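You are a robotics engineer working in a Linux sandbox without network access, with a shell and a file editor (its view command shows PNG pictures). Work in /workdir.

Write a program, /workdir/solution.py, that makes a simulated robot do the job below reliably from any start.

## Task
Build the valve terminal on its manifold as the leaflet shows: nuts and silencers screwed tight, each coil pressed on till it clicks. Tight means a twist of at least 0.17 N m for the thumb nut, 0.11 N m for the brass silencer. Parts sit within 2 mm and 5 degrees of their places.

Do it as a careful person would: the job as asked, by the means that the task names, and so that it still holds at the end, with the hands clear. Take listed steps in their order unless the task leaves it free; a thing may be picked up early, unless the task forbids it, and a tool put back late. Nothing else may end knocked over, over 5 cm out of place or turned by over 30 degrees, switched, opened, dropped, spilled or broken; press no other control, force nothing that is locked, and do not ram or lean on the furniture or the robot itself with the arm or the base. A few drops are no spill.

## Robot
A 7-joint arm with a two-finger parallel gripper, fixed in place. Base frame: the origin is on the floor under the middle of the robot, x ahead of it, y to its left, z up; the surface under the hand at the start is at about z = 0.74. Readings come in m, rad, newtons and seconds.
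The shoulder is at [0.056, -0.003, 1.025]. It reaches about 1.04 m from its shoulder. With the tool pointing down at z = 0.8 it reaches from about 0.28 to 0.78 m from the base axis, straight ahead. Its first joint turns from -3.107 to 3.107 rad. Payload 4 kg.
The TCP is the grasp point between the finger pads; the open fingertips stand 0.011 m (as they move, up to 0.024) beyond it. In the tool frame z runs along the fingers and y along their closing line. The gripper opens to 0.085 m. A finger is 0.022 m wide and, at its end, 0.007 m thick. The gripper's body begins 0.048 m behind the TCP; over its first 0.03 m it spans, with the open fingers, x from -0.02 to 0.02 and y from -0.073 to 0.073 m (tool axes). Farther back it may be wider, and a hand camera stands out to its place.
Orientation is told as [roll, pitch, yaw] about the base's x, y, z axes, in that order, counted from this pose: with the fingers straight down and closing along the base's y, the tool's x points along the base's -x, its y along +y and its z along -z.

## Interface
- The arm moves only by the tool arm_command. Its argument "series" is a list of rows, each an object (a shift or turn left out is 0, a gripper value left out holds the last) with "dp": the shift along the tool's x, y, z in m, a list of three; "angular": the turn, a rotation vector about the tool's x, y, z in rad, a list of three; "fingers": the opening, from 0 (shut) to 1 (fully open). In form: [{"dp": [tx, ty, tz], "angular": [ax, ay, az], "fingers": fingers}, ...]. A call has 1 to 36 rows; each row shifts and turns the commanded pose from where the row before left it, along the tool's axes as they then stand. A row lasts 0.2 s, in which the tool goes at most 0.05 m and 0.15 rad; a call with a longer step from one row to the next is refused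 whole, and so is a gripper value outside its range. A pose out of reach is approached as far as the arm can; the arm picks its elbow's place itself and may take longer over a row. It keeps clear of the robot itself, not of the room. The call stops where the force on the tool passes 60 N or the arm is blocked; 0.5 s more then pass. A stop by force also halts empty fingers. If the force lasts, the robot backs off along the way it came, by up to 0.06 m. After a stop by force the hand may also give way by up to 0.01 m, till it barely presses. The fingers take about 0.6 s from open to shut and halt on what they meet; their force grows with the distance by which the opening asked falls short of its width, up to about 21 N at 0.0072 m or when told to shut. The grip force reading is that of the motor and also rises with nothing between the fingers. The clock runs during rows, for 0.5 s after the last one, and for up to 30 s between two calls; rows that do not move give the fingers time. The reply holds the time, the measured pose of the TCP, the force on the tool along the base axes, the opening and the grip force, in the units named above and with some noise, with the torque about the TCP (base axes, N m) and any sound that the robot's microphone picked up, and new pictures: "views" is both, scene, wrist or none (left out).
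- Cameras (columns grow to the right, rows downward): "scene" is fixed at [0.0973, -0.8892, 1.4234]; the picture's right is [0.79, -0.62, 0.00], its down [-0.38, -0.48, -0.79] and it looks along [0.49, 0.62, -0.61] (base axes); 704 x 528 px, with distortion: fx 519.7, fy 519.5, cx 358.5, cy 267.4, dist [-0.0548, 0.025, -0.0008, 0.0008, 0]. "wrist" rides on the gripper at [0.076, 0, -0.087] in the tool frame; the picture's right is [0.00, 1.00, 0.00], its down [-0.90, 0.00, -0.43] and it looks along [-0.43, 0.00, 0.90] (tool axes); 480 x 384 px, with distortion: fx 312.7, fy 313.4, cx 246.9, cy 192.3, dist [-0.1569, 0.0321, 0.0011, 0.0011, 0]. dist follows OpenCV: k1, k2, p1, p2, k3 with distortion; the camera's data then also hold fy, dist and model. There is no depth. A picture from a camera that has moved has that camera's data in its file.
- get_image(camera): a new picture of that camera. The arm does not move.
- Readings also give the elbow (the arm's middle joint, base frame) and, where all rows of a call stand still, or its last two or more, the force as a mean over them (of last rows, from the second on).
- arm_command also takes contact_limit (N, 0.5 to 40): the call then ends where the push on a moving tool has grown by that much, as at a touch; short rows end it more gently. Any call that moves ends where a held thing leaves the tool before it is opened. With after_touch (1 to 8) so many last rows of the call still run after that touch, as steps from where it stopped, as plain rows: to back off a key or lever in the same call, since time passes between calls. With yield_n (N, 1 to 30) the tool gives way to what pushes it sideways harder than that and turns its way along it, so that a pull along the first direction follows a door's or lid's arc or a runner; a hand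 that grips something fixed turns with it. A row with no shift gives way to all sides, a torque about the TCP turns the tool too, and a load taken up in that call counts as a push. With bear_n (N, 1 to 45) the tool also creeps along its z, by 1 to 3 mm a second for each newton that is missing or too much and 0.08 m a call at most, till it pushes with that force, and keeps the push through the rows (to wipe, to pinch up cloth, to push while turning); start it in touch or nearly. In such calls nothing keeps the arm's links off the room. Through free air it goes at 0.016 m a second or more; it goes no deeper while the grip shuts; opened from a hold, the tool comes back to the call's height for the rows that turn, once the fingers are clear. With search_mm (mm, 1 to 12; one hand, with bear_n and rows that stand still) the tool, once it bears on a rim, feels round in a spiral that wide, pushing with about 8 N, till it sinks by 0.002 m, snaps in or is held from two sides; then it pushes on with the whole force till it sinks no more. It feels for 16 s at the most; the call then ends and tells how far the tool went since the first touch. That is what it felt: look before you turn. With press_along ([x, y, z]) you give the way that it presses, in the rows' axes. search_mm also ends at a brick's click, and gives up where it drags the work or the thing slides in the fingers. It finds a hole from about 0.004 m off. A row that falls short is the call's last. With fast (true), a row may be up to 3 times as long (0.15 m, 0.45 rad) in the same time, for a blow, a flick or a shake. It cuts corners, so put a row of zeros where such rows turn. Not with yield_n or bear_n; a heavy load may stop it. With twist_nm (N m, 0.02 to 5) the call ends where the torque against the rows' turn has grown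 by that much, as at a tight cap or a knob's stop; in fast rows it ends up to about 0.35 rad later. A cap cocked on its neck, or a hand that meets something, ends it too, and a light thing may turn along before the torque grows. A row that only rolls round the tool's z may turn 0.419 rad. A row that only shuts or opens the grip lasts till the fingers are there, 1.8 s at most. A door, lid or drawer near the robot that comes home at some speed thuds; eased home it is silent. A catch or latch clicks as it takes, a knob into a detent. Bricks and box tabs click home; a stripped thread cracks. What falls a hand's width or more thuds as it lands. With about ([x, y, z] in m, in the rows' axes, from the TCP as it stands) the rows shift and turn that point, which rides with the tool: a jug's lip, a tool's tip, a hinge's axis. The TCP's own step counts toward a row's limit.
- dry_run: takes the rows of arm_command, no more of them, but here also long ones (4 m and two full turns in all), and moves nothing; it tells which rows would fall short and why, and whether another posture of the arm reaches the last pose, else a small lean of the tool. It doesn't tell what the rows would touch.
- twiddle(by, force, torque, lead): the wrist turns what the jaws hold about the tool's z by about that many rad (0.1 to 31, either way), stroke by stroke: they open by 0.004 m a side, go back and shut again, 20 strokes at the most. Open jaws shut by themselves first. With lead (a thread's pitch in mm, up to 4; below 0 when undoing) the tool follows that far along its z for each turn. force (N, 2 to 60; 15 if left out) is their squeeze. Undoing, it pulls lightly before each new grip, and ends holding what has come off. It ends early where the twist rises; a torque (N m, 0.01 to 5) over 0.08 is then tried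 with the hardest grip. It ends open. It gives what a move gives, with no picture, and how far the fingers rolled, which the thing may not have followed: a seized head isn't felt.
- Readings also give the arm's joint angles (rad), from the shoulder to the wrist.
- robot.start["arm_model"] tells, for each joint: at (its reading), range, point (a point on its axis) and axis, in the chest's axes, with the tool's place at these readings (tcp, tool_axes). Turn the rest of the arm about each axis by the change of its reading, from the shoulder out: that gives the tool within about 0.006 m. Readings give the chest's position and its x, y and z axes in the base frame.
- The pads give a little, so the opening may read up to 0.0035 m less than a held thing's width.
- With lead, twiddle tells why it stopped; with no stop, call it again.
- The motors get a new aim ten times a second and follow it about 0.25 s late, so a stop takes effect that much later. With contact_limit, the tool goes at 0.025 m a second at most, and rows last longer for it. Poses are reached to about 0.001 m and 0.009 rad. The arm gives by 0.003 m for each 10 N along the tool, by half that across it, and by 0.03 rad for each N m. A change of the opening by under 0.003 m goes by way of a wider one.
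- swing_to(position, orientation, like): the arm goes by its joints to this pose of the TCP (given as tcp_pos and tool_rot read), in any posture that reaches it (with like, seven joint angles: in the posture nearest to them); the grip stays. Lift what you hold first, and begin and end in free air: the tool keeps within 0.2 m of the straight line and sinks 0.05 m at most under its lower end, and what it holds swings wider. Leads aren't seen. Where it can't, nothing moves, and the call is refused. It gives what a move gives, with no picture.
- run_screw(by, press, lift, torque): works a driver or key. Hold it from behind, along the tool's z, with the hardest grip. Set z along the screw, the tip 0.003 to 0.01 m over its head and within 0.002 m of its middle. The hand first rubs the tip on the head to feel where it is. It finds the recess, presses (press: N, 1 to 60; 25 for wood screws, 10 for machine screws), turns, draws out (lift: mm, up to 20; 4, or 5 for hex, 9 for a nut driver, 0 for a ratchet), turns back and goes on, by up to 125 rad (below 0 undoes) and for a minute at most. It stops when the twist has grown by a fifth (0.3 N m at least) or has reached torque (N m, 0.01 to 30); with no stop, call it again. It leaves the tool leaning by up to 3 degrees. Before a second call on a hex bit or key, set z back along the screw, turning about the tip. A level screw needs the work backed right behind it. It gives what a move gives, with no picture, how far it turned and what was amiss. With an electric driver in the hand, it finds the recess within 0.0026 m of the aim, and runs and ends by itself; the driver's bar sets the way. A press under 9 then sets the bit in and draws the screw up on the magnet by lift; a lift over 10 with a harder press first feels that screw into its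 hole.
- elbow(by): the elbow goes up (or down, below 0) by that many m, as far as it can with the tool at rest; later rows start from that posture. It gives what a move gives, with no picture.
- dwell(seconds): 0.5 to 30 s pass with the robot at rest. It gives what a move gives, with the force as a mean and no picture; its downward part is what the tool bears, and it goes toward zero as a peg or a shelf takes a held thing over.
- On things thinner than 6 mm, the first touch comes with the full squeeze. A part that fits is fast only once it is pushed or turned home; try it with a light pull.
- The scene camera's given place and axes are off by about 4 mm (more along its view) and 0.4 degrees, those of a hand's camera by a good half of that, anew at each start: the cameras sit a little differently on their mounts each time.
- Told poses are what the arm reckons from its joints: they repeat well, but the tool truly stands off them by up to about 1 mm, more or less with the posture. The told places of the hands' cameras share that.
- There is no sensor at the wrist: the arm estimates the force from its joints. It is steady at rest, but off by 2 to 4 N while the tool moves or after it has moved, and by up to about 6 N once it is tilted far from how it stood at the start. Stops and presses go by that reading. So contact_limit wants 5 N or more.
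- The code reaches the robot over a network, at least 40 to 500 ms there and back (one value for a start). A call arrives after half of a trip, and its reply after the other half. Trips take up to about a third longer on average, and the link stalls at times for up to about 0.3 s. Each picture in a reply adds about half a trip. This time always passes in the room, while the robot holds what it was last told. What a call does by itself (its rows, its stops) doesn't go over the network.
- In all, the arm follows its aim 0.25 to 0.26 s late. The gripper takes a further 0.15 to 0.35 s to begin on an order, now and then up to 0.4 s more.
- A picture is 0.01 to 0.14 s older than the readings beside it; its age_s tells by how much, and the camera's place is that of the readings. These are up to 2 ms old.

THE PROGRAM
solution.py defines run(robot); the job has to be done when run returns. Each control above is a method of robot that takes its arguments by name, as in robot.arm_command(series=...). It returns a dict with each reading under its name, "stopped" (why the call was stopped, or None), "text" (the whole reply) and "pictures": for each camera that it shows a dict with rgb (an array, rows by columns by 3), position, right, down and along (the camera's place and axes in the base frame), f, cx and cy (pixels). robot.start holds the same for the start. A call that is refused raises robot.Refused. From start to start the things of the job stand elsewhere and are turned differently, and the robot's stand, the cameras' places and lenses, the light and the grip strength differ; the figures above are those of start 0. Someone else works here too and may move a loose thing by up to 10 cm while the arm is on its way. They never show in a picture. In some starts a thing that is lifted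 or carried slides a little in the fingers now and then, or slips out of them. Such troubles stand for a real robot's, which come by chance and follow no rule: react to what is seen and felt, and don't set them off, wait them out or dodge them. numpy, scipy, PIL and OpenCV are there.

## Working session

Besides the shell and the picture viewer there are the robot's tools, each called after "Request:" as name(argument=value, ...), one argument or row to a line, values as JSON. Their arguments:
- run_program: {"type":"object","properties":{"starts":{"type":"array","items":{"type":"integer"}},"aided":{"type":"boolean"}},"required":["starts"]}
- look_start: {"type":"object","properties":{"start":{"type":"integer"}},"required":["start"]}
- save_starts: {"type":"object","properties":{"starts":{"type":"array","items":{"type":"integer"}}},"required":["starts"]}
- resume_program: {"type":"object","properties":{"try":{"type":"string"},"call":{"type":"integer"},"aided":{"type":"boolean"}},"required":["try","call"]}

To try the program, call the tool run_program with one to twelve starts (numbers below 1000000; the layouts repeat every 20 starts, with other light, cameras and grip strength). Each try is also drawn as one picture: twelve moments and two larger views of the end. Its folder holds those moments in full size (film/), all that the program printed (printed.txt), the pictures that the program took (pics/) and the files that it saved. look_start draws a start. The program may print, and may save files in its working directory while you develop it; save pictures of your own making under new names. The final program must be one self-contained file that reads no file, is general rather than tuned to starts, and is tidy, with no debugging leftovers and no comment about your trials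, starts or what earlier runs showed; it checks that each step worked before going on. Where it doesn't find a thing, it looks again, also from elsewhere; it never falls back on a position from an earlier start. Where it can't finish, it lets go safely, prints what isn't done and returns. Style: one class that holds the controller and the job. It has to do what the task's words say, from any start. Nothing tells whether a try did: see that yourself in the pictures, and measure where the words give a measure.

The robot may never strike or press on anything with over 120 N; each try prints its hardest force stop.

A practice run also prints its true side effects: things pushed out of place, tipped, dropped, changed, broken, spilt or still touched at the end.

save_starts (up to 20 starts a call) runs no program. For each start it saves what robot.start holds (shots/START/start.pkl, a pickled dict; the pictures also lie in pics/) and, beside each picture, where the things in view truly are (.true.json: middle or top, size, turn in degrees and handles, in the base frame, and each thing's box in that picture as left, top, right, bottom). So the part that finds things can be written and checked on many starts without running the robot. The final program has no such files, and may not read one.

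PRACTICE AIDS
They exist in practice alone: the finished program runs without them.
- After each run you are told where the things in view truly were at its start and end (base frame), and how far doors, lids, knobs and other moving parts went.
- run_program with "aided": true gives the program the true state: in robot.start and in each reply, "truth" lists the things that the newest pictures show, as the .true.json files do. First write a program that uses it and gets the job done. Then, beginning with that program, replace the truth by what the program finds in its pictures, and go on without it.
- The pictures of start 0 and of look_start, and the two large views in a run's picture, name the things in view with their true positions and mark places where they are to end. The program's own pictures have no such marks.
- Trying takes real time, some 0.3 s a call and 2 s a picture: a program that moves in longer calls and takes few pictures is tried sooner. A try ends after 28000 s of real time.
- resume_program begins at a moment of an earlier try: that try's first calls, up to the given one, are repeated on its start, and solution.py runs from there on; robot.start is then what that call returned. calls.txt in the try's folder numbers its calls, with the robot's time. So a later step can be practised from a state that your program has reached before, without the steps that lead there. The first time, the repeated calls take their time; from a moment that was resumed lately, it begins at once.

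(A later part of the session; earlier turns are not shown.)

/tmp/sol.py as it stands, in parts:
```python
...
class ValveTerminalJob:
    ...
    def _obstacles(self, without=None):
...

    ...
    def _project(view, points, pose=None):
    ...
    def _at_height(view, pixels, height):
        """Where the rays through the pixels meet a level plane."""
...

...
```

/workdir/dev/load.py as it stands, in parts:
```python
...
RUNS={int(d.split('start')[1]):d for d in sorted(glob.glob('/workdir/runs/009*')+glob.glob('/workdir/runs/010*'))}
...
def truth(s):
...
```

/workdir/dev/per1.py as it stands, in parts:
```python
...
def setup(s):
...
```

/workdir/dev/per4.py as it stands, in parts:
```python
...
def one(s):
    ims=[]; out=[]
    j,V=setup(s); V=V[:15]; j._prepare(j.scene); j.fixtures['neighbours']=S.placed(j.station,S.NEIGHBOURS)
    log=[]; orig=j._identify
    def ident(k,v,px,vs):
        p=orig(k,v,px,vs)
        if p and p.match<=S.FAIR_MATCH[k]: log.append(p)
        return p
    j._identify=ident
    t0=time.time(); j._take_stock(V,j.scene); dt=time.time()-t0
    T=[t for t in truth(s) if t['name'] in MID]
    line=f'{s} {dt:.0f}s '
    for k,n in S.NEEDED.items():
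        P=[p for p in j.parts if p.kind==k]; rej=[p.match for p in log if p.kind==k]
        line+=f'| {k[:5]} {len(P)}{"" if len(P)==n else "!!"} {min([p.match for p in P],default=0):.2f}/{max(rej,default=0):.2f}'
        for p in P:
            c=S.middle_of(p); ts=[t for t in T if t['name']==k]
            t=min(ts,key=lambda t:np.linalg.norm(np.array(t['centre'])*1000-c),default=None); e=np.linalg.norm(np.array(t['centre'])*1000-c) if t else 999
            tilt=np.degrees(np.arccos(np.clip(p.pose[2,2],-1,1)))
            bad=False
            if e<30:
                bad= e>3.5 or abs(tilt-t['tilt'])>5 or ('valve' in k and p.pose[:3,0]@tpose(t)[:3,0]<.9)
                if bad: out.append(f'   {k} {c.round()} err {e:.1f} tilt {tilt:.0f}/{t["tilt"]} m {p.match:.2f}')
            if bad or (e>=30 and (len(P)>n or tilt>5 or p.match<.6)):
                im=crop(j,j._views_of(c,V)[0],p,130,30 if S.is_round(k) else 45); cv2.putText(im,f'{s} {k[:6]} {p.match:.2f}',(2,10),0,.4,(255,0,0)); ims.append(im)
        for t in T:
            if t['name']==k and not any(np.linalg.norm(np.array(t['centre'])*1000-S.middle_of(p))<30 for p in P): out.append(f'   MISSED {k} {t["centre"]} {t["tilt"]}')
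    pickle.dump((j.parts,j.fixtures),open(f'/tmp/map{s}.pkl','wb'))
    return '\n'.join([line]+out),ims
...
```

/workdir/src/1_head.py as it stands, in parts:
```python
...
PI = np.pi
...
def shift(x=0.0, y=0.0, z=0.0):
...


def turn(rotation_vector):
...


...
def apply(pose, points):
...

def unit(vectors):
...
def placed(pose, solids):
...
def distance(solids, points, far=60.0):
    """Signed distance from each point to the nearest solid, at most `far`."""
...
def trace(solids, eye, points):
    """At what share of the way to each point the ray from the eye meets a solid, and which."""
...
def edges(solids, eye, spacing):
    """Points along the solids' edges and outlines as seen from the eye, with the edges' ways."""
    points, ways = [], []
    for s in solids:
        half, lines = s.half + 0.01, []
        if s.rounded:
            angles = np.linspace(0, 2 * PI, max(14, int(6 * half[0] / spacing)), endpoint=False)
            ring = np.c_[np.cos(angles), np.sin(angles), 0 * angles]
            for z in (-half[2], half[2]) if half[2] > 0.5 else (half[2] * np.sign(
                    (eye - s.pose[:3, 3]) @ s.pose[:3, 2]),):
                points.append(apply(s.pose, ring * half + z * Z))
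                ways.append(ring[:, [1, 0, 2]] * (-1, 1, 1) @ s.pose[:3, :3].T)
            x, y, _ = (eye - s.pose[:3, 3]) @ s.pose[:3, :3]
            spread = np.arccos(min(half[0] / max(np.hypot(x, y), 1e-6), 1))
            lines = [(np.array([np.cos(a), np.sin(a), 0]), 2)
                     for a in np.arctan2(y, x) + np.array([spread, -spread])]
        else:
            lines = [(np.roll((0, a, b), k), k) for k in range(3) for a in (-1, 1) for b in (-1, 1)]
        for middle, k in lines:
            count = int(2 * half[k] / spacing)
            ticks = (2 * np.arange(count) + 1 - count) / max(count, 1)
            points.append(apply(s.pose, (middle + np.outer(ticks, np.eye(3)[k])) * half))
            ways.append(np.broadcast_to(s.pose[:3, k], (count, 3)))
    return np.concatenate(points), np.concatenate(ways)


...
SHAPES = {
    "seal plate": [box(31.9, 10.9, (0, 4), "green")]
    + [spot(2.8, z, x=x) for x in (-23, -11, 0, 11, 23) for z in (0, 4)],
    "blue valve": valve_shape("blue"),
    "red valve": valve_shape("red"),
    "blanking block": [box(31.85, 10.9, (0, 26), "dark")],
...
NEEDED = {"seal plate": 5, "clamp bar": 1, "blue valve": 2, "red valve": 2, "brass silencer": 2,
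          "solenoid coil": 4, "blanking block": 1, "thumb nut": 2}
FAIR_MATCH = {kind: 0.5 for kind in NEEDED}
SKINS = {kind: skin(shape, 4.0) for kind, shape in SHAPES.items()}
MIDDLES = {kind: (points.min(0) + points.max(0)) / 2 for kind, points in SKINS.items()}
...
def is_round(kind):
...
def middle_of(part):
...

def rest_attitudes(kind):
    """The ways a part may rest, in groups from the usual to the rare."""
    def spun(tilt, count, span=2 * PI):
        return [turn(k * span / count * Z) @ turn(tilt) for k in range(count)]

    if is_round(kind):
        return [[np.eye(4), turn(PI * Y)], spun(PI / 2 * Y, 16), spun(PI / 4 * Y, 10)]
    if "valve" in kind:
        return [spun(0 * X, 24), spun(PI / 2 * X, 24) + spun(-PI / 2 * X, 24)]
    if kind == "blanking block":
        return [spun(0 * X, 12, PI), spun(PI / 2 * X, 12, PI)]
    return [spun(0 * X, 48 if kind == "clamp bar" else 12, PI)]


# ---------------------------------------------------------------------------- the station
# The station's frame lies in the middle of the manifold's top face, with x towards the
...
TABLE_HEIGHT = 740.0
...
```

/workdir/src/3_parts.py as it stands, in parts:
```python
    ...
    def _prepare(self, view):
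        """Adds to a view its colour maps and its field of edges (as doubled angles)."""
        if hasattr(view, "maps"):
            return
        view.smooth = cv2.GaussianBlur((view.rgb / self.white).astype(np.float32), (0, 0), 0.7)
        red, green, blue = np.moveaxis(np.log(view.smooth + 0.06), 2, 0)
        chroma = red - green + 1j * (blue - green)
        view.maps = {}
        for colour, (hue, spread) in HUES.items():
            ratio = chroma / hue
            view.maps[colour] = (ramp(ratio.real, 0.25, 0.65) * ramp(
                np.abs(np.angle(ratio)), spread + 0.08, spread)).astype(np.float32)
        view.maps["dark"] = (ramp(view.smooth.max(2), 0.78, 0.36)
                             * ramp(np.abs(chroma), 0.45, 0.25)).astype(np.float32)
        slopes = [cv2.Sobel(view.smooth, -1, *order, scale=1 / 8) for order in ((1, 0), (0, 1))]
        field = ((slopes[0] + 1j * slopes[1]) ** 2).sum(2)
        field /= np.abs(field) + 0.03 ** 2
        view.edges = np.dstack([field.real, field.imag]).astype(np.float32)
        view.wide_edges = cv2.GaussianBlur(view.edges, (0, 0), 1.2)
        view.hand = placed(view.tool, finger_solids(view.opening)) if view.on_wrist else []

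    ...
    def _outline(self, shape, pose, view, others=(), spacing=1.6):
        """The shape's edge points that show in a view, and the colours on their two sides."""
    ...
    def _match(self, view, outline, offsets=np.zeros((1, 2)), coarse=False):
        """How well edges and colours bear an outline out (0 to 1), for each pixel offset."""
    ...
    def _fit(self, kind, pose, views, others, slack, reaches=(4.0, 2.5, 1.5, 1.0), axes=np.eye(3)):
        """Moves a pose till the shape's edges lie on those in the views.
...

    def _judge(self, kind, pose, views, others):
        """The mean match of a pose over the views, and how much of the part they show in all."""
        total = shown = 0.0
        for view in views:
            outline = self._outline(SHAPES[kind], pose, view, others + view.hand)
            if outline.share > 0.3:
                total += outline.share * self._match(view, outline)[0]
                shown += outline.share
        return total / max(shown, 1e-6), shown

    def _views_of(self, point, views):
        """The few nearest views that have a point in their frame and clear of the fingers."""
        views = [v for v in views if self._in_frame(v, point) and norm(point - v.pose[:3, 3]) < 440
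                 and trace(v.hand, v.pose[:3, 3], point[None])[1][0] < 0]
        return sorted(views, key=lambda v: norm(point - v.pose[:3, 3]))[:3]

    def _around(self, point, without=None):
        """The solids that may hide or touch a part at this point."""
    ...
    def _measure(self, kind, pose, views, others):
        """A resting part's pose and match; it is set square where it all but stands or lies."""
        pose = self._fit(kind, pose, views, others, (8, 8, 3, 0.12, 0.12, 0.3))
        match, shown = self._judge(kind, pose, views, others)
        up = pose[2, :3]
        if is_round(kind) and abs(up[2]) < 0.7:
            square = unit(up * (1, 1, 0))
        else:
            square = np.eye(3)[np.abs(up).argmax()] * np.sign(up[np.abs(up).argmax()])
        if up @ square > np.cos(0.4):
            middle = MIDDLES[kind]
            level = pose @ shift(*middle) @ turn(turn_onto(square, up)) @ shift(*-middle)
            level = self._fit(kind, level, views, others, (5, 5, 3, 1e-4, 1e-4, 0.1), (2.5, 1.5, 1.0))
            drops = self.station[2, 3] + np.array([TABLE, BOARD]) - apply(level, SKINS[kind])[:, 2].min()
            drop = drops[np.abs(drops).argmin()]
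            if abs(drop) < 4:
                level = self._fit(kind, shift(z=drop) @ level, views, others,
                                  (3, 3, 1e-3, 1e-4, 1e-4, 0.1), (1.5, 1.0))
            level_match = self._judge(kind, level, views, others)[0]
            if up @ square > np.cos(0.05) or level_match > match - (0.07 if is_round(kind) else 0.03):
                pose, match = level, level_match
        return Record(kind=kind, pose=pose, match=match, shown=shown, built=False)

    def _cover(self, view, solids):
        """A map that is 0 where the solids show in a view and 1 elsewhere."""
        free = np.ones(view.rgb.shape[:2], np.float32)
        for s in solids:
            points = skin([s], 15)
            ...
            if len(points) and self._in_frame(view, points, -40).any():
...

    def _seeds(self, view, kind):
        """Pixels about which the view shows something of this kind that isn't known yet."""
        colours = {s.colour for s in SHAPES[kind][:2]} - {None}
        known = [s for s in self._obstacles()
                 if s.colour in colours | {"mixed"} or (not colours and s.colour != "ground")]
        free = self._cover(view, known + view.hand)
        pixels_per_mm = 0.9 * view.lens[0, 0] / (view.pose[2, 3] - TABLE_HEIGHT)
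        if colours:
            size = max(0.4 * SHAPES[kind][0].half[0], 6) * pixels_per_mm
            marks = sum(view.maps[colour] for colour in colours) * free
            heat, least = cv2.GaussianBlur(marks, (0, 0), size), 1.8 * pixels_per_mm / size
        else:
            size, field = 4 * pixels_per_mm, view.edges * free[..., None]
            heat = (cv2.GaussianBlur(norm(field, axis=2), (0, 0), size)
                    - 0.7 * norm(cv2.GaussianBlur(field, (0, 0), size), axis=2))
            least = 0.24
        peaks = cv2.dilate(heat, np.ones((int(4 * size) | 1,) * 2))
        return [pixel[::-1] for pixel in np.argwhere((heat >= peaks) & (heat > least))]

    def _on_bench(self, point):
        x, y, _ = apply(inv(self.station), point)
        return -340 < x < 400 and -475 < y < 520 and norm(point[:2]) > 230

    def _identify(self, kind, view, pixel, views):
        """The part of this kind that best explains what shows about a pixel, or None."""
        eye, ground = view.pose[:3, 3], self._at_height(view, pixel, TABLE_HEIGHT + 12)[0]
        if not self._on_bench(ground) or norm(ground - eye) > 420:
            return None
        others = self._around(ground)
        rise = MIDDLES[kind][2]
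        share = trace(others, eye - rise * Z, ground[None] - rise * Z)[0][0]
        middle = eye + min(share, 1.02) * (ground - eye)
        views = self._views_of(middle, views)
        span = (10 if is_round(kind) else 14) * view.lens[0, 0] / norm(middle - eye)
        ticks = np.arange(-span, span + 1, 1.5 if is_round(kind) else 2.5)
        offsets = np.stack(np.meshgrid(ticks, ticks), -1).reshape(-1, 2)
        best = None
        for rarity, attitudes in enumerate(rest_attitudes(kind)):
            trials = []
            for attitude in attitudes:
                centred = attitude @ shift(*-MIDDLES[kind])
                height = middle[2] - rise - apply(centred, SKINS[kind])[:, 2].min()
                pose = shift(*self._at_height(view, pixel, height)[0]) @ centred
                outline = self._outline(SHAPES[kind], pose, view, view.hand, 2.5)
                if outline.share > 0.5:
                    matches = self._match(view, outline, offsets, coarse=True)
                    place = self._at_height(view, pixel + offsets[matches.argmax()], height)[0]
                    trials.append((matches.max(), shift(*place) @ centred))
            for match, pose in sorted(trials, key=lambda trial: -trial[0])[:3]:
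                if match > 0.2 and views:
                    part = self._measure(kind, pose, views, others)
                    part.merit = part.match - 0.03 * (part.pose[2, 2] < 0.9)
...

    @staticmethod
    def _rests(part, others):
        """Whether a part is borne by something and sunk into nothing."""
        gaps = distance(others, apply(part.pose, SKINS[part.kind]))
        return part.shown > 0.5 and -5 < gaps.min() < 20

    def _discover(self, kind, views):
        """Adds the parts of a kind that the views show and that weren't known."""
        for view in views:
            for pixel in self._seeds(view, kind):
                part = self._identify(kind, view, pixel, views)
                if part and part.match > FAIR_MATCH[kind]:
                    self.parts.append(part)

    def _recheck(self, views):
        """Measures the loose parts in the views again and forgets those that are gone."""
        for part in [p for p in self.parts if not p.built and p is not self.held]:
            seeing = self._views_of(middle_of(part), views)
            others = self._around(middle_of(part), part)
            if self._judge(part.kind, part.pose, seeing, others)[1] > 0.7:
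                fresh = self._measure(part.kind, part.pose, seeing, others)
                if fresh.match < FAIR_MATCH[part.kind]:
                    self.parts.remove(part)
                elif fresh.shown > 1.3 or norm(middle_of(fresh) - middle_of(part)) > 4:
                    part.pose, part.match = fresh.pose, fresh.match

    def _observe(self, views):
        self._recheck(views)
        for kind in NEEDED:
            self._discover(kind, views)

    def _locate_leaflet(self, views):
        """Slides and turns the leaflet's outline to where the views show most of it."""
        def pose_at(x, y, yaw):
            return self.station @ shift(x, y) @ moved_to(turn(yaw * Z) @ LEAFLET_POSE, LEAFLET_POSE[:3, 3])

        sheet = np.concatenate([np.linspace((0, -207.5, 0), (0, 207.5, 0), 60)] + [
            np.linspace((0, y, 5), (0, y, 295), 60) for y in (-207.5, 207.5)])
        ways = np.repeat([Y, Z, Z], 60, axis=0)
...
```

View /workdir/pics/m.png

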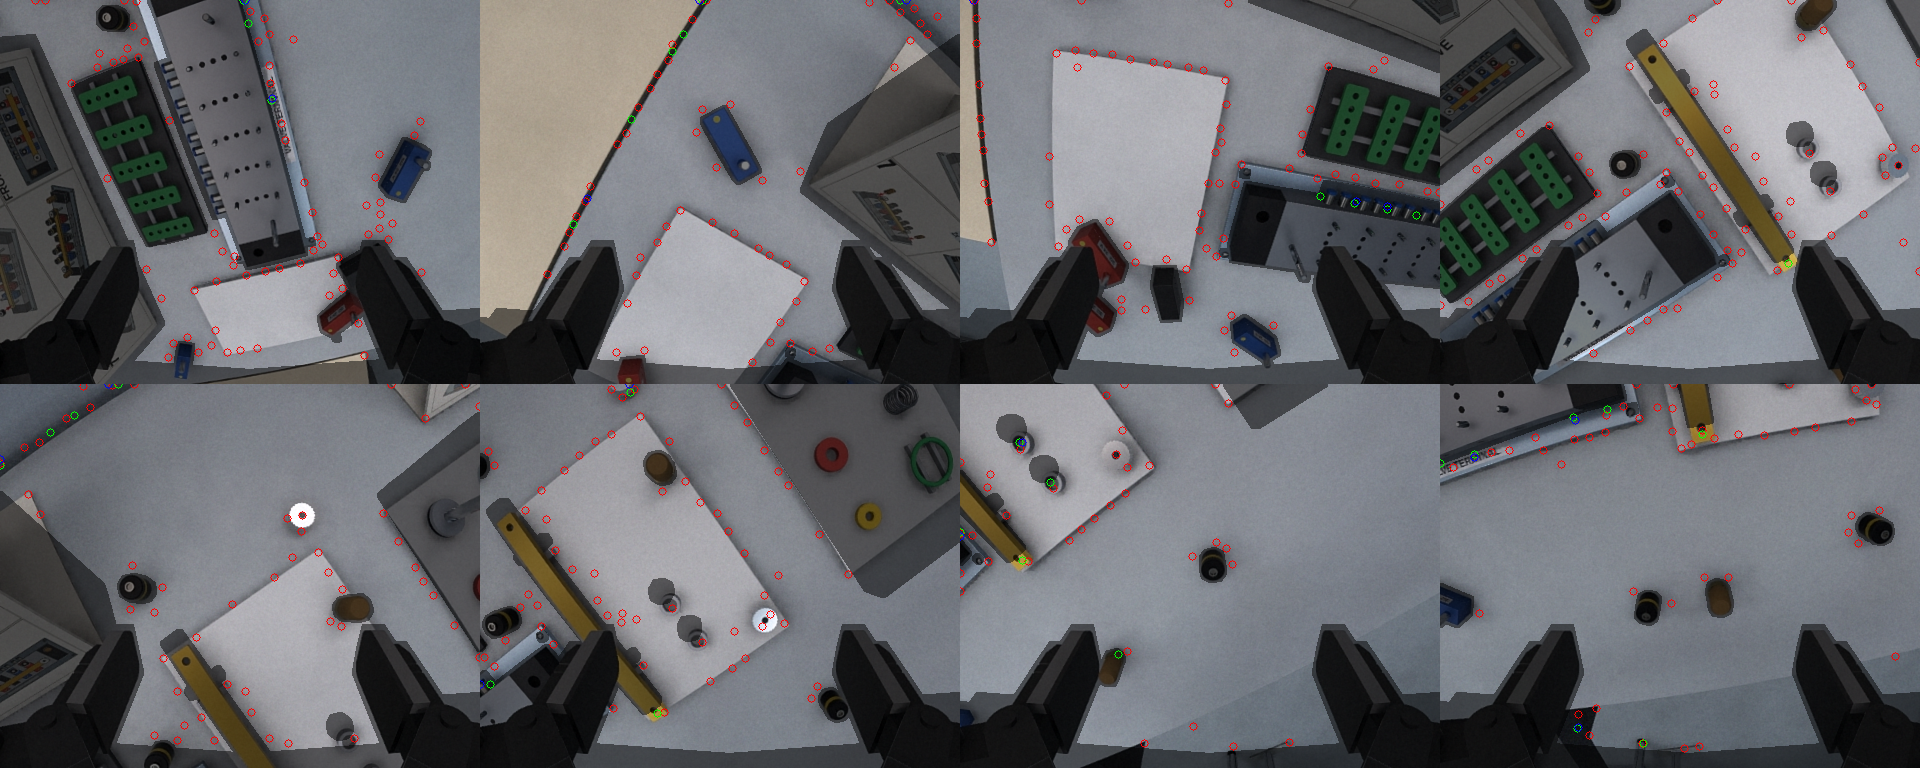

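```bash
cd /workdir/dev; export OMP_NUM_THREADS=1 OPENBLAS_NUM_THREADS=1; cat > per6.py <<'E'
from per1 import *
res={}
for s in sorted(RUNS):
    j,V=setup(s); V=V[4:15]
    N=[np.array(t['centre'])*1000 for t in truth(s) if t['name']=='thumb nut']; TT=[t['tilt'] for t in truth(s) if t['name']=='thumb nut']
    for v in V:
        lg=np.log(v.smooth+0.1)
        sl=[cv2.Sobel(lg,-1,*o,scale=1/8) for o in ((1,0),(0,1))]; f=((sl[0]+1j*sl[1])**2).sum(2)
        if v is V[0]: print(s,'noise',np.sqrt(np.median(np.abs(f))).round(4))
        for k in (0.06,0.1,0.16):
            g=f/(np.abs(f)+k*k); g=np.dstack([g.real,g.imag]).astype(np.float32)
            heat=cv2.GaussianBlur(np.linalg.norm(g,axis=2),(0,0),4)-0.85*np.linalg.norm(cv2.GaussianBlur(g,(0,0),4),axis=2)
            pk=cv2.dilate(heat,np.ones((17,17)))
            for c,tt in zip(N,TT):
                u=j._project(v,c).round().astype(int)
                if 15<u[0]<465 and 15<u[1]<240 and np.linalg.norm(c-v.pose[:3,3])<400: res.setdefault((k,tt>20 and tt<160),[]).append(pk[u[1],u[0]])
            if v in (V[2],V[4]):
                m=(heat>=pk)[:240]; res.setdefault((k,'bg'),[]).extend(heat[:240][m])
for k,r in res.items(): print(k,len(r),np.percentile(r,[0,5,25,50,75,90,95,98,99]))
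E
timeout 200 python per6.py
```

```text
0 noise 0.013Traceback (most recent call last):
  File "/workdir/dev/per6.py", line 17, in <module>
    if v in (V[2],V[4]):
       ^^^^^^^^^^^^^^^^
ValueError: The truth value of an array with more than one element is ambiguous. Use a.any() or a.all()
```

```bash
cd /workdir/dev; export OMP_NUM_THREADS=1 OPENBLAS_NUM_THREADS=1; sed -i 's/if v in (V\[2\],V\[4\])/if v is V[2] or v is V[4]/' per6.py; timeout 200 python per6.py
```

```text
0 noise 0.013
1 noise 0.0057
2 noise 0.0113
3 noise 0.0065
6 noise 0.0117
9 noise 0.0106
10 noise 0.0072
11 noise 0.0074
13 noise 0.0132
14 noise 0.009
16 noise 0.0087
(0.06, 'bg') 3192 [0.   0.   0.01 0.02 0.06 0.16 0.45 0.62 0.67]
(0.1, 'bg') 3137 [0.   0.   0.   0.01 0.02 0.12 0.34 0.5  0.55]
(0.16, 'bg') 3088 [0.   0.   0.   0.   0.01 0.09 0.25 0.38 0.43]
(0.06, False) 35 [0.43 0.45 0.49 0.54 0.57 0.62 0.64 0.71 0.73]
(0.1, False) 35 [0.37 0.39 0.44 0.48 0.52 0.55 0.57 0.6  0.62]
(0.16, False) 35 [0.32 0.34 0.38 0.41 0.46 0.48 0.49 0.52 0.53]
(0.06, True) 5 [0.65 0.66 0.71 0.73 0.77 0.78 0.78 0.78 0.78]
(0.1, True) 5 [0.53 0.53 0.55 0.6  0.64 0.65 0.66 0.66 0.66]
(0.16, True) 5 [0.39 0.39 0.41 0.48 0.49 0.49 0.5  0.5  0.5 ]
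```

```bash
cd /workdir && python - <<'E'
s=open('src/1_head.py').read()
s=s.replace("count = int(2 * half[k] / spacing)","count = min(int(2 * half[k] / spacing), 24)")
open('src/1_head.py','w').write(s)
s=open('src/3_parts.py').read()
s=s.replace('''        red, green, blue = np.moveaxis(np.log(view.smooth + 0.06), 2, 0)
        chroma = red - green + 1j * (blue - green)
''','''        logs = np.log(view.smooth + 0.06)
        chroma = logs[..., 0] - logs[..., 1] + 1j * (logs[..., 2] - logs[..., 1])
''')
a=s.index("        slopes = [cv2.Sobel"); b=s.index("        view.wide_edges")
s=s[:a]+'''        slopes = [cv2.Sobel(logs, -1, *order, scale=1 / 8) for order in ((1, 0), (0, 1))]
        field = ((slopes[0] + 1j * slopes[1]) ** 2).sum(2)
        field, strength = np.dstack([field.real, field.imag]), np.abs(field)[..., None]
        view.edges = field / (strength + 0.02 ** 2 + 5 * np.median(strength))
        view.sharp_edges = field / (strength + 0.1 ** 2)
'''+s[b:]
a=s.index("    def _judge"); b=s.index("    def _views_of")
s=s[:a]+'''    def _judge(self, kind, pose, views, others):
        """A part at this pose: its mean match, its summed evidence and how much of it shows."""
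        part = Record(kind=kind, pose=pose, match=0.0, merit=0.0, shown=0.0, built=False)
        for view in views:
            outline = self._outline(SHAPES[kind], pose, view, others + view.hand)
            if outline.share > 0.3:
                match = self._match(view, outline)[0]
                part.merit += len(outline.points) * (match - 0.4)
                part.match += outline.share * match
                part.shown += outline.share
        part.match /= max(part.shown, 1e-6)
        return part

'''+s[b:]
s=s.replace("        match, shown = self._judge(kind, pose, views, others)\n","        part = self._judge(kind, pose, views, others)\n")
a=s.index("            level_match = self._judge"); b=s.index("    def _cover")
s=s[:a]+'''            level = self._judge(kind, level, views, others)
            if up @ square > np.cos(0.05) or level.match > part.match - 0.03 - 0.04 * is_round(kind):
                return level
        return part

'''+s[b:]
a=s.index("    def _seeds"); b=s.index("    def _on_bench")
s=s[:a]+'''    def _seeds(self, view, kind):
        """Pixels about which the view shows something of this kind that isn't known yet."""
        colours = {s.colour for s in SHAPES[kind][:2]} - {None}
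        known = [s for s in self._obstacles()
                 if s.colour in colours | {"mixed"} or (not colours and s.colour != "ground")]
        free = self._cover(view, known + view.hand)
        pixels_per_mm = 0.9 * view.lens[0, 0] / (view.pose[2, 3] - TABLE_HEIGHT)
        if colours:
            size = max(0.4 * SHAPES[kind][0].half[0], 6) * pixels_per_mm
            marks = sum(view.maps[colour] for colour in colours) * free
            heat, least = cv2.GaussianBlur(marks, (0, 0), size), 2.2 * pixels_per_mm / size
        else:
            size, field = 4 * pixels_per_mm, view.sharp_edges * free[..., None]
            heat = (cv2.GaussianBlur(norm(field, axis=2), (0, 0), size)
                    - 0.85 * norm(cv2.GaussianBlur(field, (0, 0), size), axis=2))
            least = 0.28
        heat += np.linspace(0, 0.01, heat.size).reshape(heat.shape)
        peaks = cv2.dilate(heat, np.ones((int(5 * size) | 1,) * 2))
        rows, cols = np.nonzero((heat >= peaks) & (heat > least))
        return [(heat[row, col], np.array([col, row])) for row, col in zip(rows, cols)]

'''+s[b:]
a=s.index("    def _identify"); b=s.index("    @staticmethod\n    def _rests")
s=s[:a]+'''    def _identify(self, kind, view, pixel, views):
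        """The part of this kind that best explains what shows about a pixel, or None."""
        eye, ground = view.pose[:3, 3], self._at_height(view, pixel, TABLE_HEIGHT + 12)[0]
        others, rise = self._around(ground), MIDDLES[kind][2]
        share = trace(others, eye - rise * Z, ground[None] - rise * Z)[0][0]
        middle = eye + min(share, 1.02) * (ground - eye)
        views = self._views_of(middle, views)
        span = (8 + 0.2 * SHAPES[kind][0].half[0]) * view.lens[0, 0] / norm(middle - eye)
        ticks = np.arange(-span, span + 1, 1.5 if is_round(kind) else 2.5)
        offsets = np.stack(np.meshgrid(ticks, ticks), -1).reshape(-1, 2)
        trials = []
        for attitude in rest_attitudes(kind):
            centred = attitude @ shift(*-MIDDLES[kind])
            height = middle[2] - rise - apply(centred, SKINS[kind])[:, 2].min()
            pose = shift(*self._at_height(view, pixel, height)[0]) @ centred
            outline = self._outline(SHAPES[kind], pose, view, view.hand, 2.5)
            if outline.share > 0.6:
                matches = self._match(view, outline, offsets, coarse=True)
                place = self._at_height(view, pixel + offsets[matches.argmax()], height)[0]
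                trials.append((matches.max() + 0.1 * (attitude[2, 2] > 0.99), shift(*place) @ centred))
        trials.sort(key=lambda trial: -trial[0])
        self.coarse = trials[0][0] if trials else 0
        found = [self._measure(kind, pose, views, others) for match, pose in trials[:5]
                 if match > max(0.33, trials[0][0] - 0.15)]
        found = [part for part in found if self._rests(part, others)]
        return max(found, key=lambda part: part.merit, default=None)

'''+s[b:]
a=s.index("    def _discover"); b=s.index("    def _observe")
s=s[:a]+'''    def _discover(self, kind, views):
        """Adds the parts of a kind that the views show and that weren't known."""
        seeds = [(heat, pixel, view) for view in views for heat, pixel in self._seeds(view, kind)]
        fresh, tried = [], []
        for _, pixel, view in sorted(seeds, key=lambda seed: -seed[0]):
            eye, point = view.pose[:3, 3], self._at_height(view, pixel, TABLE_HEIGHT + 14)[0]
            ray = point + np.linspace(-40, 15, 12)[:, None] * unit(point - eye)
            if (not self._on_bench(point) or norm(point - eye) > 420 or distance(fresh, ray).min() < 5
                    or sum(norm(point - other) < 15 for other in tried) >= 2):
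                continue
            tried.append(point)
            part = self._identify(kind, view, pixel, views)
            if part and part.match > FAIR_MATCH[kind]:
                self.parts.append(part)
                fresh += placed(part.pose, SHAPES[kind])

    def _forget(self, part):
        self.parts = [other for other in self.parts if other is not part]

    def _recheck(self, views):
        """Measures the loose parts in the views again and forgets those that are gone."""
        for part in [p for p in self.parts if not p.built and p is not self.held]:
            seeing = self._views_of(middle_of(part), views)
            others = self._around(middle_of(part), part)
            if self._judge(part.kind, part.pose, seeing, others).shown > 0.7:
                fresh = self._measure(part.kind, part.pose, seeing, others)
                if fresh.match < FAIR_MATCH[part.kind]:
                    self._forget(part)
                elif fresh.shown > 1.3 or norm(middle_of(fresh) - middle_of(part)) > 4:
                    part.pose, part.match = fresh.pose, fresh.match

'''+s[b:]
s=s.replace('''        for kind in NEEDED:
            self._discover(kind, views)
''','''        for kind in NEEDED:
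            self._discover(kind, views)
''')
s=s[:s.rindex("        for kind in NEEDED:")]+"        for kind in list(NEEDED)[2:]:\n            self._discover(kind, views)\n"
open('src/3_parts.py','w').write(s)
s=open('src/1_head.py').read()
a=s.index("def rest_attitudes"); b=s.index("# ---------------------------------------------------------------------------- the station")
s=s[:a]+'''def rest_attitudes(kind):
    """The ways a part may rest."""
    def spun(tilt, count, span=2 * PI):
        return [turn(k * span / count * Z) @ turn(tilt) for k in range(count)]

    if is_round(kind):
        return [np.eye(4), turn(PI * Y)] + spun(PI / 2 * Y, 16) + spun(PI / 4 * Y, 10)
    if "valve" in kind:
        return spun(0 * X, 24) + spun(PI / 2 * X, 24) + spun(-PI / 2 * X, 24)
    if kind == "blanking block":
        return spun(0 * X, 12, PI) + spun(PI / 2 * X, 12, PI)
    return spun(0 * X, 48 if kind == "clamp bar" else 12, PI)


'''+s[b:]
open('src/1_head.py','w').write(s)
E
cd dev; sed -i 's/        p=orig(k,v,px,vs)/        p=orig(k,v,px,vs); N[k]=N.get(k,0)+1\n        if p: p.coarse=j.coarse/; s/    log=\[\]; orig/    N={}; log=[]; orig/; s/{max(rej,default=0):.2f}/{max(rej,default=0):.2f} n{N.get(k)} c{min([p.coarse for p in P],default=0):.2f}/' per4.py;  export OMP_NUM_THREADS=1 OPENBLAS_NUM_THREADS=1; time timeout 500 python per4.py
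```

```text
0 34s | seal  3!! 0.73/0.28 n13 c0.52| clamp 1 0.60/0.12 n5 c0.50| blue  2 0.82/0.00 n2 c0.68| red v 2 0.76/0.00 n2 c0.71| brass 2 0.84/0.00 n3 c0.95| solen 4 0.75/0.05 n34 c0.74| blank 1 0.77/0.27 n20 c0.75| thumb 1!! 0.80/0.48 n50 c0.91
   MISSED seal plate [0.679, -0.14, 0.758] 0
   MISSED seal plate [0.679, -0.183, 0.758] 0
   clamp bar [ 597. -413.  758.] err 4.5 tilt 0/0 m 0.60
   MISSED thumb nut [0.754, -0.572, 0.749] 0
1 42s | seal  5 0.70/0.33 n11 c0.58| clamp 0!! 0.00/0.48 n6 c0.00| blue  2 0.50/0.00 n2 c0.54| red v 2 0.76/0.24 n3 c0.62| brass 2 0.78/0.00 n2 c0.68| solen 4 0.65/0.40 n45 c0.42| blank 1 0.64/0.37 n22 c0.57| thumb 3!! 0.50/0.47 n55 c0.62
   MISSED clamp bar [0.595, -0.066, 0.762] 0
   blue valve [512. 557. 759.] err 15.2 tilt 90/9 m 0.50
2 36s | seal  3!! 0.55/0.35 n9 c0.53| clamp 1 0.59/0.00 n3 c0.72| blue  2 0.71/0.45 n4 c0.63| red v 2 0.73/0.45 n4 c0.49| brass 2 0.69/0.11 n4 c0.86| solen 4 0.72/0.12 n32 c0.76| blank 1 0.66/0.46 n15 c0.64| thumb 2 0.67/0.37 n50 c0.79
   MISSED seal plate [0.687, 0.136, 0.758] 0
   MISSED seal plate [0.685, 0.05, 0.758] 0
   clamp bar [596. -60. 752.] err 10.4 tilt 0/0 m 0.59
3 40s | seal  3!! 0.72/0.38 n7 c0.58| clamp 1 0.66/0.32 n6 c0.62| blue  2 0.77/0.13 n3 c0.59| red v 2 0.81/0.16 n3 c0.58| brass 2 0.82/0.00 n2 c0.93| solen 4 0.64/0.28 n34 c0.41| blank 1 0.72/0.46 n20 c0.67| thumb 1!! 0.79/0.46 n58 c0.81
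   MISSED seal plate [0.696, 0.195, 0.758] 0
   MISSED seal plate [0.697, 0.152, 0.758] 0
   clamp bar [582.  -8. 744.] err 22.6 tilt 0/0 m 0.66
   MISSED thumb nut [0.715, -0.189, 0.752] 90
6 39s | seal  3!! 0.69/0.34 n10 c0.60| clamp 0!! 0.00/0.46 n6 c0.00| blue  2 0.78/0.00 n2 c0.53| red v 2 0.79/0.35 n3 c0.60| brass 2 0.87/0.00 n2 c0.90| solen 4 0.70/0.33 n51 c0.57| blank 1 0.75/0.28 n22 c0.65| thumb 3!! 0.52/0.45 n68 c0.62
   MISSED seal plate [0.683, 0.167, 0.758] 0
   MISSED seal plate [0.683, 0.124, 0.758] 0
   MISSED clamp bar [0.605, -0.004, 0.762] 0
9 50s | seal  3!! 0.72/0.28 n7 c0.60| clamp 0!! 0.00/0.29 n6 c0.00| blue  2 0.52/0.00 n3 c0.55| red v 2 0.71/0.00 n2 c0.60| brass 2 0.74/0.00 n2 c0.84| solen 4 0.75/0.35 n63 c0.79| blank 1 0.83/0.36 n29 c0.84| thumb 2 0.68/0.44 n63 c0.80
   MISSED seal plate [0.55, -0.486, 0.758] 0
   MISSED seal plate [0.52, -0.517, 0.758] 0
   MISSED clamp bar [0.271, -0.641, 0.762] 0
   blue valve [ 723. -191.  763.] err 0.4 tilt 0/0 m 0.52
10 27s | seal  3!! 0.71/0.40 n9 c0.61| clamp 1 0.62/0.00 n2 c0.74| blue  2 0.53/0.17 n3 c0.52| red v 2 0.58/0.00 n2 c0.57| brass 2 0.82/0.00 n2 c0.84| solen 4 0.73/0.33 n43 c0.69| blank 1 0.73/0.38 n23 c0.47| thumb 2 0.76/0.41 n56 c0.85
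   MISSED seal plate [0.683, 0.067, 0.758] 0
   MISSED seal plate [0.683, 0.024, 0.758] 0
   clamp bar [ 601. -108.  747.] err 16.4 tilt 11/0 m 0.62
   blue valve [547. 501. 758.] err 18.1 tilt 95/10 m 0.53
   red valve [698. 273. 763.] err 2.7 tilt 0/0 m 0.58
   solenoid coil [364.  43. 756.] err 3.6 tilt 0/0 m 0.76
11 44s | seal  3!! 0.62/0.48 n11 c0.50| clamp 0!! 0.00/0.31 n7 c0.00| blue  2 0.75/0.00 n3 c0.48| red v 2 0.75/0.46 n3 c0.70| brass 2 0.83/0.00 n2 c0.95| solen 4 0.67/0.00 n45 c0.49| blank 1 0.80/0.35 n22 c0.61| thumb 1!! 0.68/0.46 n70 c0.77
   MISSED seal plate [0.689, 0.146, 0.758] 0
   MISSED seal plate [0.692, 0.103, 0.758] 0
   MISSED clamp bar [0.615, -0.006, 0.762] 0
   MISSED thumb nut [0.476, -0.151, 0.752] 90
13 37s | seal  5 0.72/0.00 n7 c0.58| clamp 0!! 0.00/0.45 n5 c0.00| blue  2 0.76/0.18 n4 c0.56| red v 2 0.78/0.00 n2 c0.52| brass 2 0.77/0.00 n2 c0.92| solen 4 0.77/0.32 n41 c0.77| blank 1 0.70/0.35 n15 c0.64| thumb 2 0.72/0.49 n61 c0.68
   MISSED clamp bar [0.645, -0.112, 0.762] 0
14 25s | seal  4!! 0.70/0.24 n8 c0.47| clamp 0!! 0.00/0.36 n5 c0.00| blue  2 0.71/0.00 n2 c0.60| red v 2 0.80/0.00 n2 c0.64| brass 2 0.84/0.00 n2 c0.91| solen 4 0.72/0.37 n38 c0.64| blank 1 0.77/0.40 n15 c0.85| thumb 5!! 0.52/0.44 n54 c0.47
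   MISSED seal plate [0.745, 0.256, 0.758] 0
   MISSED clamp bar [0.645, -0.062, 0.762] 0
16 29s | seal  5 0.70/0.23 n6 c0.57| clamp 0!! 0.00/0.42 n5 c0.00| blue  2 0.73/0.00 n3 c0.58| red v 2 0.75/0.00 n2 c0.59| brass 2 0.63/0.00 n2 c0.67| solen 4 0.71/0.30 n35 c0.66| blank 1 0.78/0.33 n13 c0.80| thumb 4!! 0.53/0.47 n52 c0.60
   MISSED clamp bar [0.595, -0.112, 0.762] 0
real	3m31.123s
user	6m49.925s
sys	0m1.519s
```

```bash
cd /workdir && python - <<'E'
s=open('src/3_parts.py').read()
s=s.replace('''        found = [self._measure(kind, pose, views, others) for match, pose in trials[:5]
                 if match > max(0.33, trials[0][0] - 0.15)]
''','''        found = []
        for match, pose in trials[:5]:
            if match > max(0.36, trials[0][0] - 0.15):
                pose = self._fit(kind, pose, [view], others, (8, 8, 1, 0.1, 0.1, 0.3), (5.0, 3.0, 2.0))
                found.append(self._measure(kind, self._deepen(kind, pose, eye, views), views, others))
''')
s=s.replace('''    @staticmethod
    def _rests''','''    def _deepen(self, kind, pose, eye, views):
        """Slides a pose along the line of sight to where the views agree best."""
        middle = apply(pose, MIDDLES[kind])
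        rises = np.arange(-8, 25, 1.5)
        moves = rises[:, None] * (eye - middle) / (eye - middle)[2]
        total = -np.abs(rises) / 500
        for view in views:
            outline = self._outline(SHAPES[kind], pose, view, view.hand, 2.5)
            if outline.share > 0.3:
                offsets = self._project(view, middle + moves) - self._project(view, middle)
                total += outline.share * self._match(view, outline, offsets, coarse=True)
        return shift(*moves[total.argmax()]) @ pose

    @staticmethod
    def _rests''')
s=s.replace("peaks = cv2.dilate(heat, np.ones((int(5 * size) | 1,) * 2))","peaks = cv2.dilate(heat, np.ones((int(2.5 * size + 8) | 1,) * 2))")
s=s.replace("size = max(0.4 * SHAPES[kind][0].half[0], 6) * pixels_per_mm","size = max(0.3 * SHAPES[kind][0].half[0], 6) * pixels_per_mm")
s=s.replace("-5 < gaps.min() < 20","-5 < gaps.min() < 23")
open('src/3_parts.py','w').write(s)
E
cd dev; export OMP_NUM_THREADS=1 OPENBLAS_NUM_THREADS=1; time timeout 500 python per4.py
```

```text
0 30s | seal  5 0.71/0.00 n10 c0.53| clamp 1 0.51/0.46 n4 c0.42| blue  2 0.82/0.00 n2 c0.66| red v 2 0.76/0.00 n3 c0.73| brass 2 0.84/0.00 n3 c0.95| solen 4 0.75/0.19 n38 c0.74| blank 1 0.77/0.36 n26 c0.77| thumb 4!! 0.51/0.48 n58 c0.37
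   clamp bar [ 609. -413.  762.] err 14.4 tilt 0/0 m 0.51
   thumb nut [ 757. -576.  750.] err 5.2 tilt 29/0 m 0.53
1 26s | seal  5 0.71/0.00 n9 c0.56| clamp 1 0.54/0.44 n4 c0.59| blue  2 0.53/0.00 n2 c0.52| red v 2 0.73/0.00 n2 c0.44| brass 2 0.77/0.00 n2 c0.68| solen 4 0.65/0.18 n35 c0.42| blank 1 0.64/0.37 n26 c0.70| thumb 2 0.79/0.44 n44 c0.81
   clamp bar [601. -66. 762.] err 6.5 tilt 0/0 m 0.54
   blue valve [510. 555. 756.] err 15.5 tilt 84/9 m 0.53
2 31s | seal  5 0.66/0.00 n9 c0.52| clamp 0!! 0.00/0.50 n6 c0.00| blue  2 0.71/0.48 n3 c0.61| red v 2 0.73/0.44 n5 c0.49| brass 2 0.69/0.36 n4 c0.86| solen 4 0.72/0.00 n37 c0.76| blank 1 0.66/0.24 n20 c0.67| thumb 3!! 0.53/0.45 n53 c0.61
   MISSED clamp bar [0.595, -0.062, 0.762] 0
3 32s | seal  5 0.70/0.00 n8 c0.58| clamp 1 0.84/0.00 n2 c0.75| blue  2 0.77/0.13 n3 c0.60| red v 2 0.81/0.14 n3 c0.59| brass 2 0.82/0.00 n2 c0.93| solen 4 0.51/0.28 n24 c0.41| blank 1 0.72/0.24 n22 c0.68| thumb 1!! 0.79/0.36 n35 c0.81
   clamp bar [595. -11. 761.] err 1.1 tilt 8/0 m 0.84
   solenoid coil [565.  16. 757.] err 4.4 tilt 104/66 m 0.51
   MISSED thumb nut [0.715, -0.189, 0.752] 90
6 35s | seal  5 0.69/0.00 n9 c0.60| clamp 0!! 0.00/0.49 n5 c0.00| blue  2 0.78/0.00 n2 c0.52| red v 2 0.63/0.00 n2 c0.45| brass 2 0.87/0.00 n2 c0.90| solen 4 0.70/0.25 n45 c0.57| blank 1 0.75/0.23 n24 c0.63| thumb 4!! 0.52/0.46 n55 c0.52
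   MISSED clamp bar [0.605, -0.004, 0.762] 0
   red valve [532. 590. 760.] err 11.6 tilt 83/10 m 0.63
9 36s | seal  5 0.70/0.00 n6 c0.58| clamp 1 0.82/0.00 n3 c0.69| blue  2 0.76/0.00 n3 c0.54| red v 2 0.71/0.00 n2 c0.58| brass 2 0.74/0.00 n2 c0.84| solen 4 0.75/0.36 n49 c0.79| blank 1 0.82/0.35 n37 c0.85| thumb 2 0.64/0.48 n44 c0.80
   clamp bar [ 271. -642.  762.] err 0.9 tilt 8/0 m 0.82
   thumb nut [  27. -564.  749.] err 1.0 tilt 180/0 m 0.64
10 30s | seal  5 0.70/0.00 n8 c0.57| clamp 1 0.53/0.00 n2 c0.61| blue  2 0.81/0.38 n4 c0.50| red v 2 0.64/0.00 n2 c0.57| brass 2 0.82/0.00 n2 c0.84| solen 4 0.73/0.00 n35 c0.69| blank 1 0.73/0.18 n22 c0.45| thumb 3!! 0.51/0.46 n52 c0.64
   clamp bar [ 623. -112.  761.] err 28.0 tilt 11/0 m 0.53
   red valve [697. 273. 768.] err 5.6 tilt 7/0 m 0.64
   solenoid coil [364.  43. 756.] err 3.6 tilt 0/0 m 0.76
11 36s | seal  5 0.69/0.45 n9 c0.50| clamp 1 0.50/0.00 n4 c0.70| blue  2 0.75/0.00 n3 c0.48| red v 2 0.51/0.00 n2 c0.67| brass 2 0.83/0.00 n2 c0.93| solen 4 0.67/0.11 n33 c0.49| blank 1 0.80/0.22 n20 c0.61| thumb 2 0.56/0.49 n55 c0.60
   MISSED clamp bar [0.615, -0.006, 0.762] 0
   red valve [704. 378. 759.] err 8.5 tilt 90/0 m 0.51
   MISSED thumb nut [0.476, -0.151, 0.752] 90
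13 32s | seal  5 0.73/0.00 n8 c0.58| clamp 1 0.61/0.00 n3 c0.71| blue  2 0.76/0.40 n4 c0.56| red v 2 0.78/0.00 n2 c0.51| brass 2 0.77/0.00 n2 c0.92| solen 4 0.77/0.00 n34 c0.77| blank 1 0.70/0.21 n24 c0.49| thumb 2 0.72/0.47 n50 c0.68
   clamp bar [ 653. -112.  762.] err 8.4 tilt 0/0 m 0.61
14 27s | seal  5 0.70/0.00 n7 c0.45| clamp 1 0.84/0.00 n3 c0.61| blue  2 0.71/0.00 n2 c0.59| red v 2 0.80/0.00 n2 c0.65| brass 2 0.84/0.00 n2 c0.91| solen 4 0.72/0.36 n28 c0.64| blank 1 0.76/0.36 n19 c0.86| thumb 3!! 0.51/0.35 n36 c0.47
   clamp bar [645. -61. 762.] err 1.1 tilt 6/0 m 0.84
16 26s | seal  5 0.70/0.00 n5 c0.59| clamp 1 0.80/0.00 n3 c0.68| blue  2 0.73/0.00 n3 c0.58| red v 2 0.75/0.00 n2 c0.58| brass 2 0.63/0.00 n2 c0.67| solen 4 0.71/0.22 n27 c0.66| blank 1 0.78/0.27 n15 c0.82| thumb 2 0.74/0.45 n38 c0.80
real	3m7.593s
user	5m49.890s
sys	0m1.222s
```

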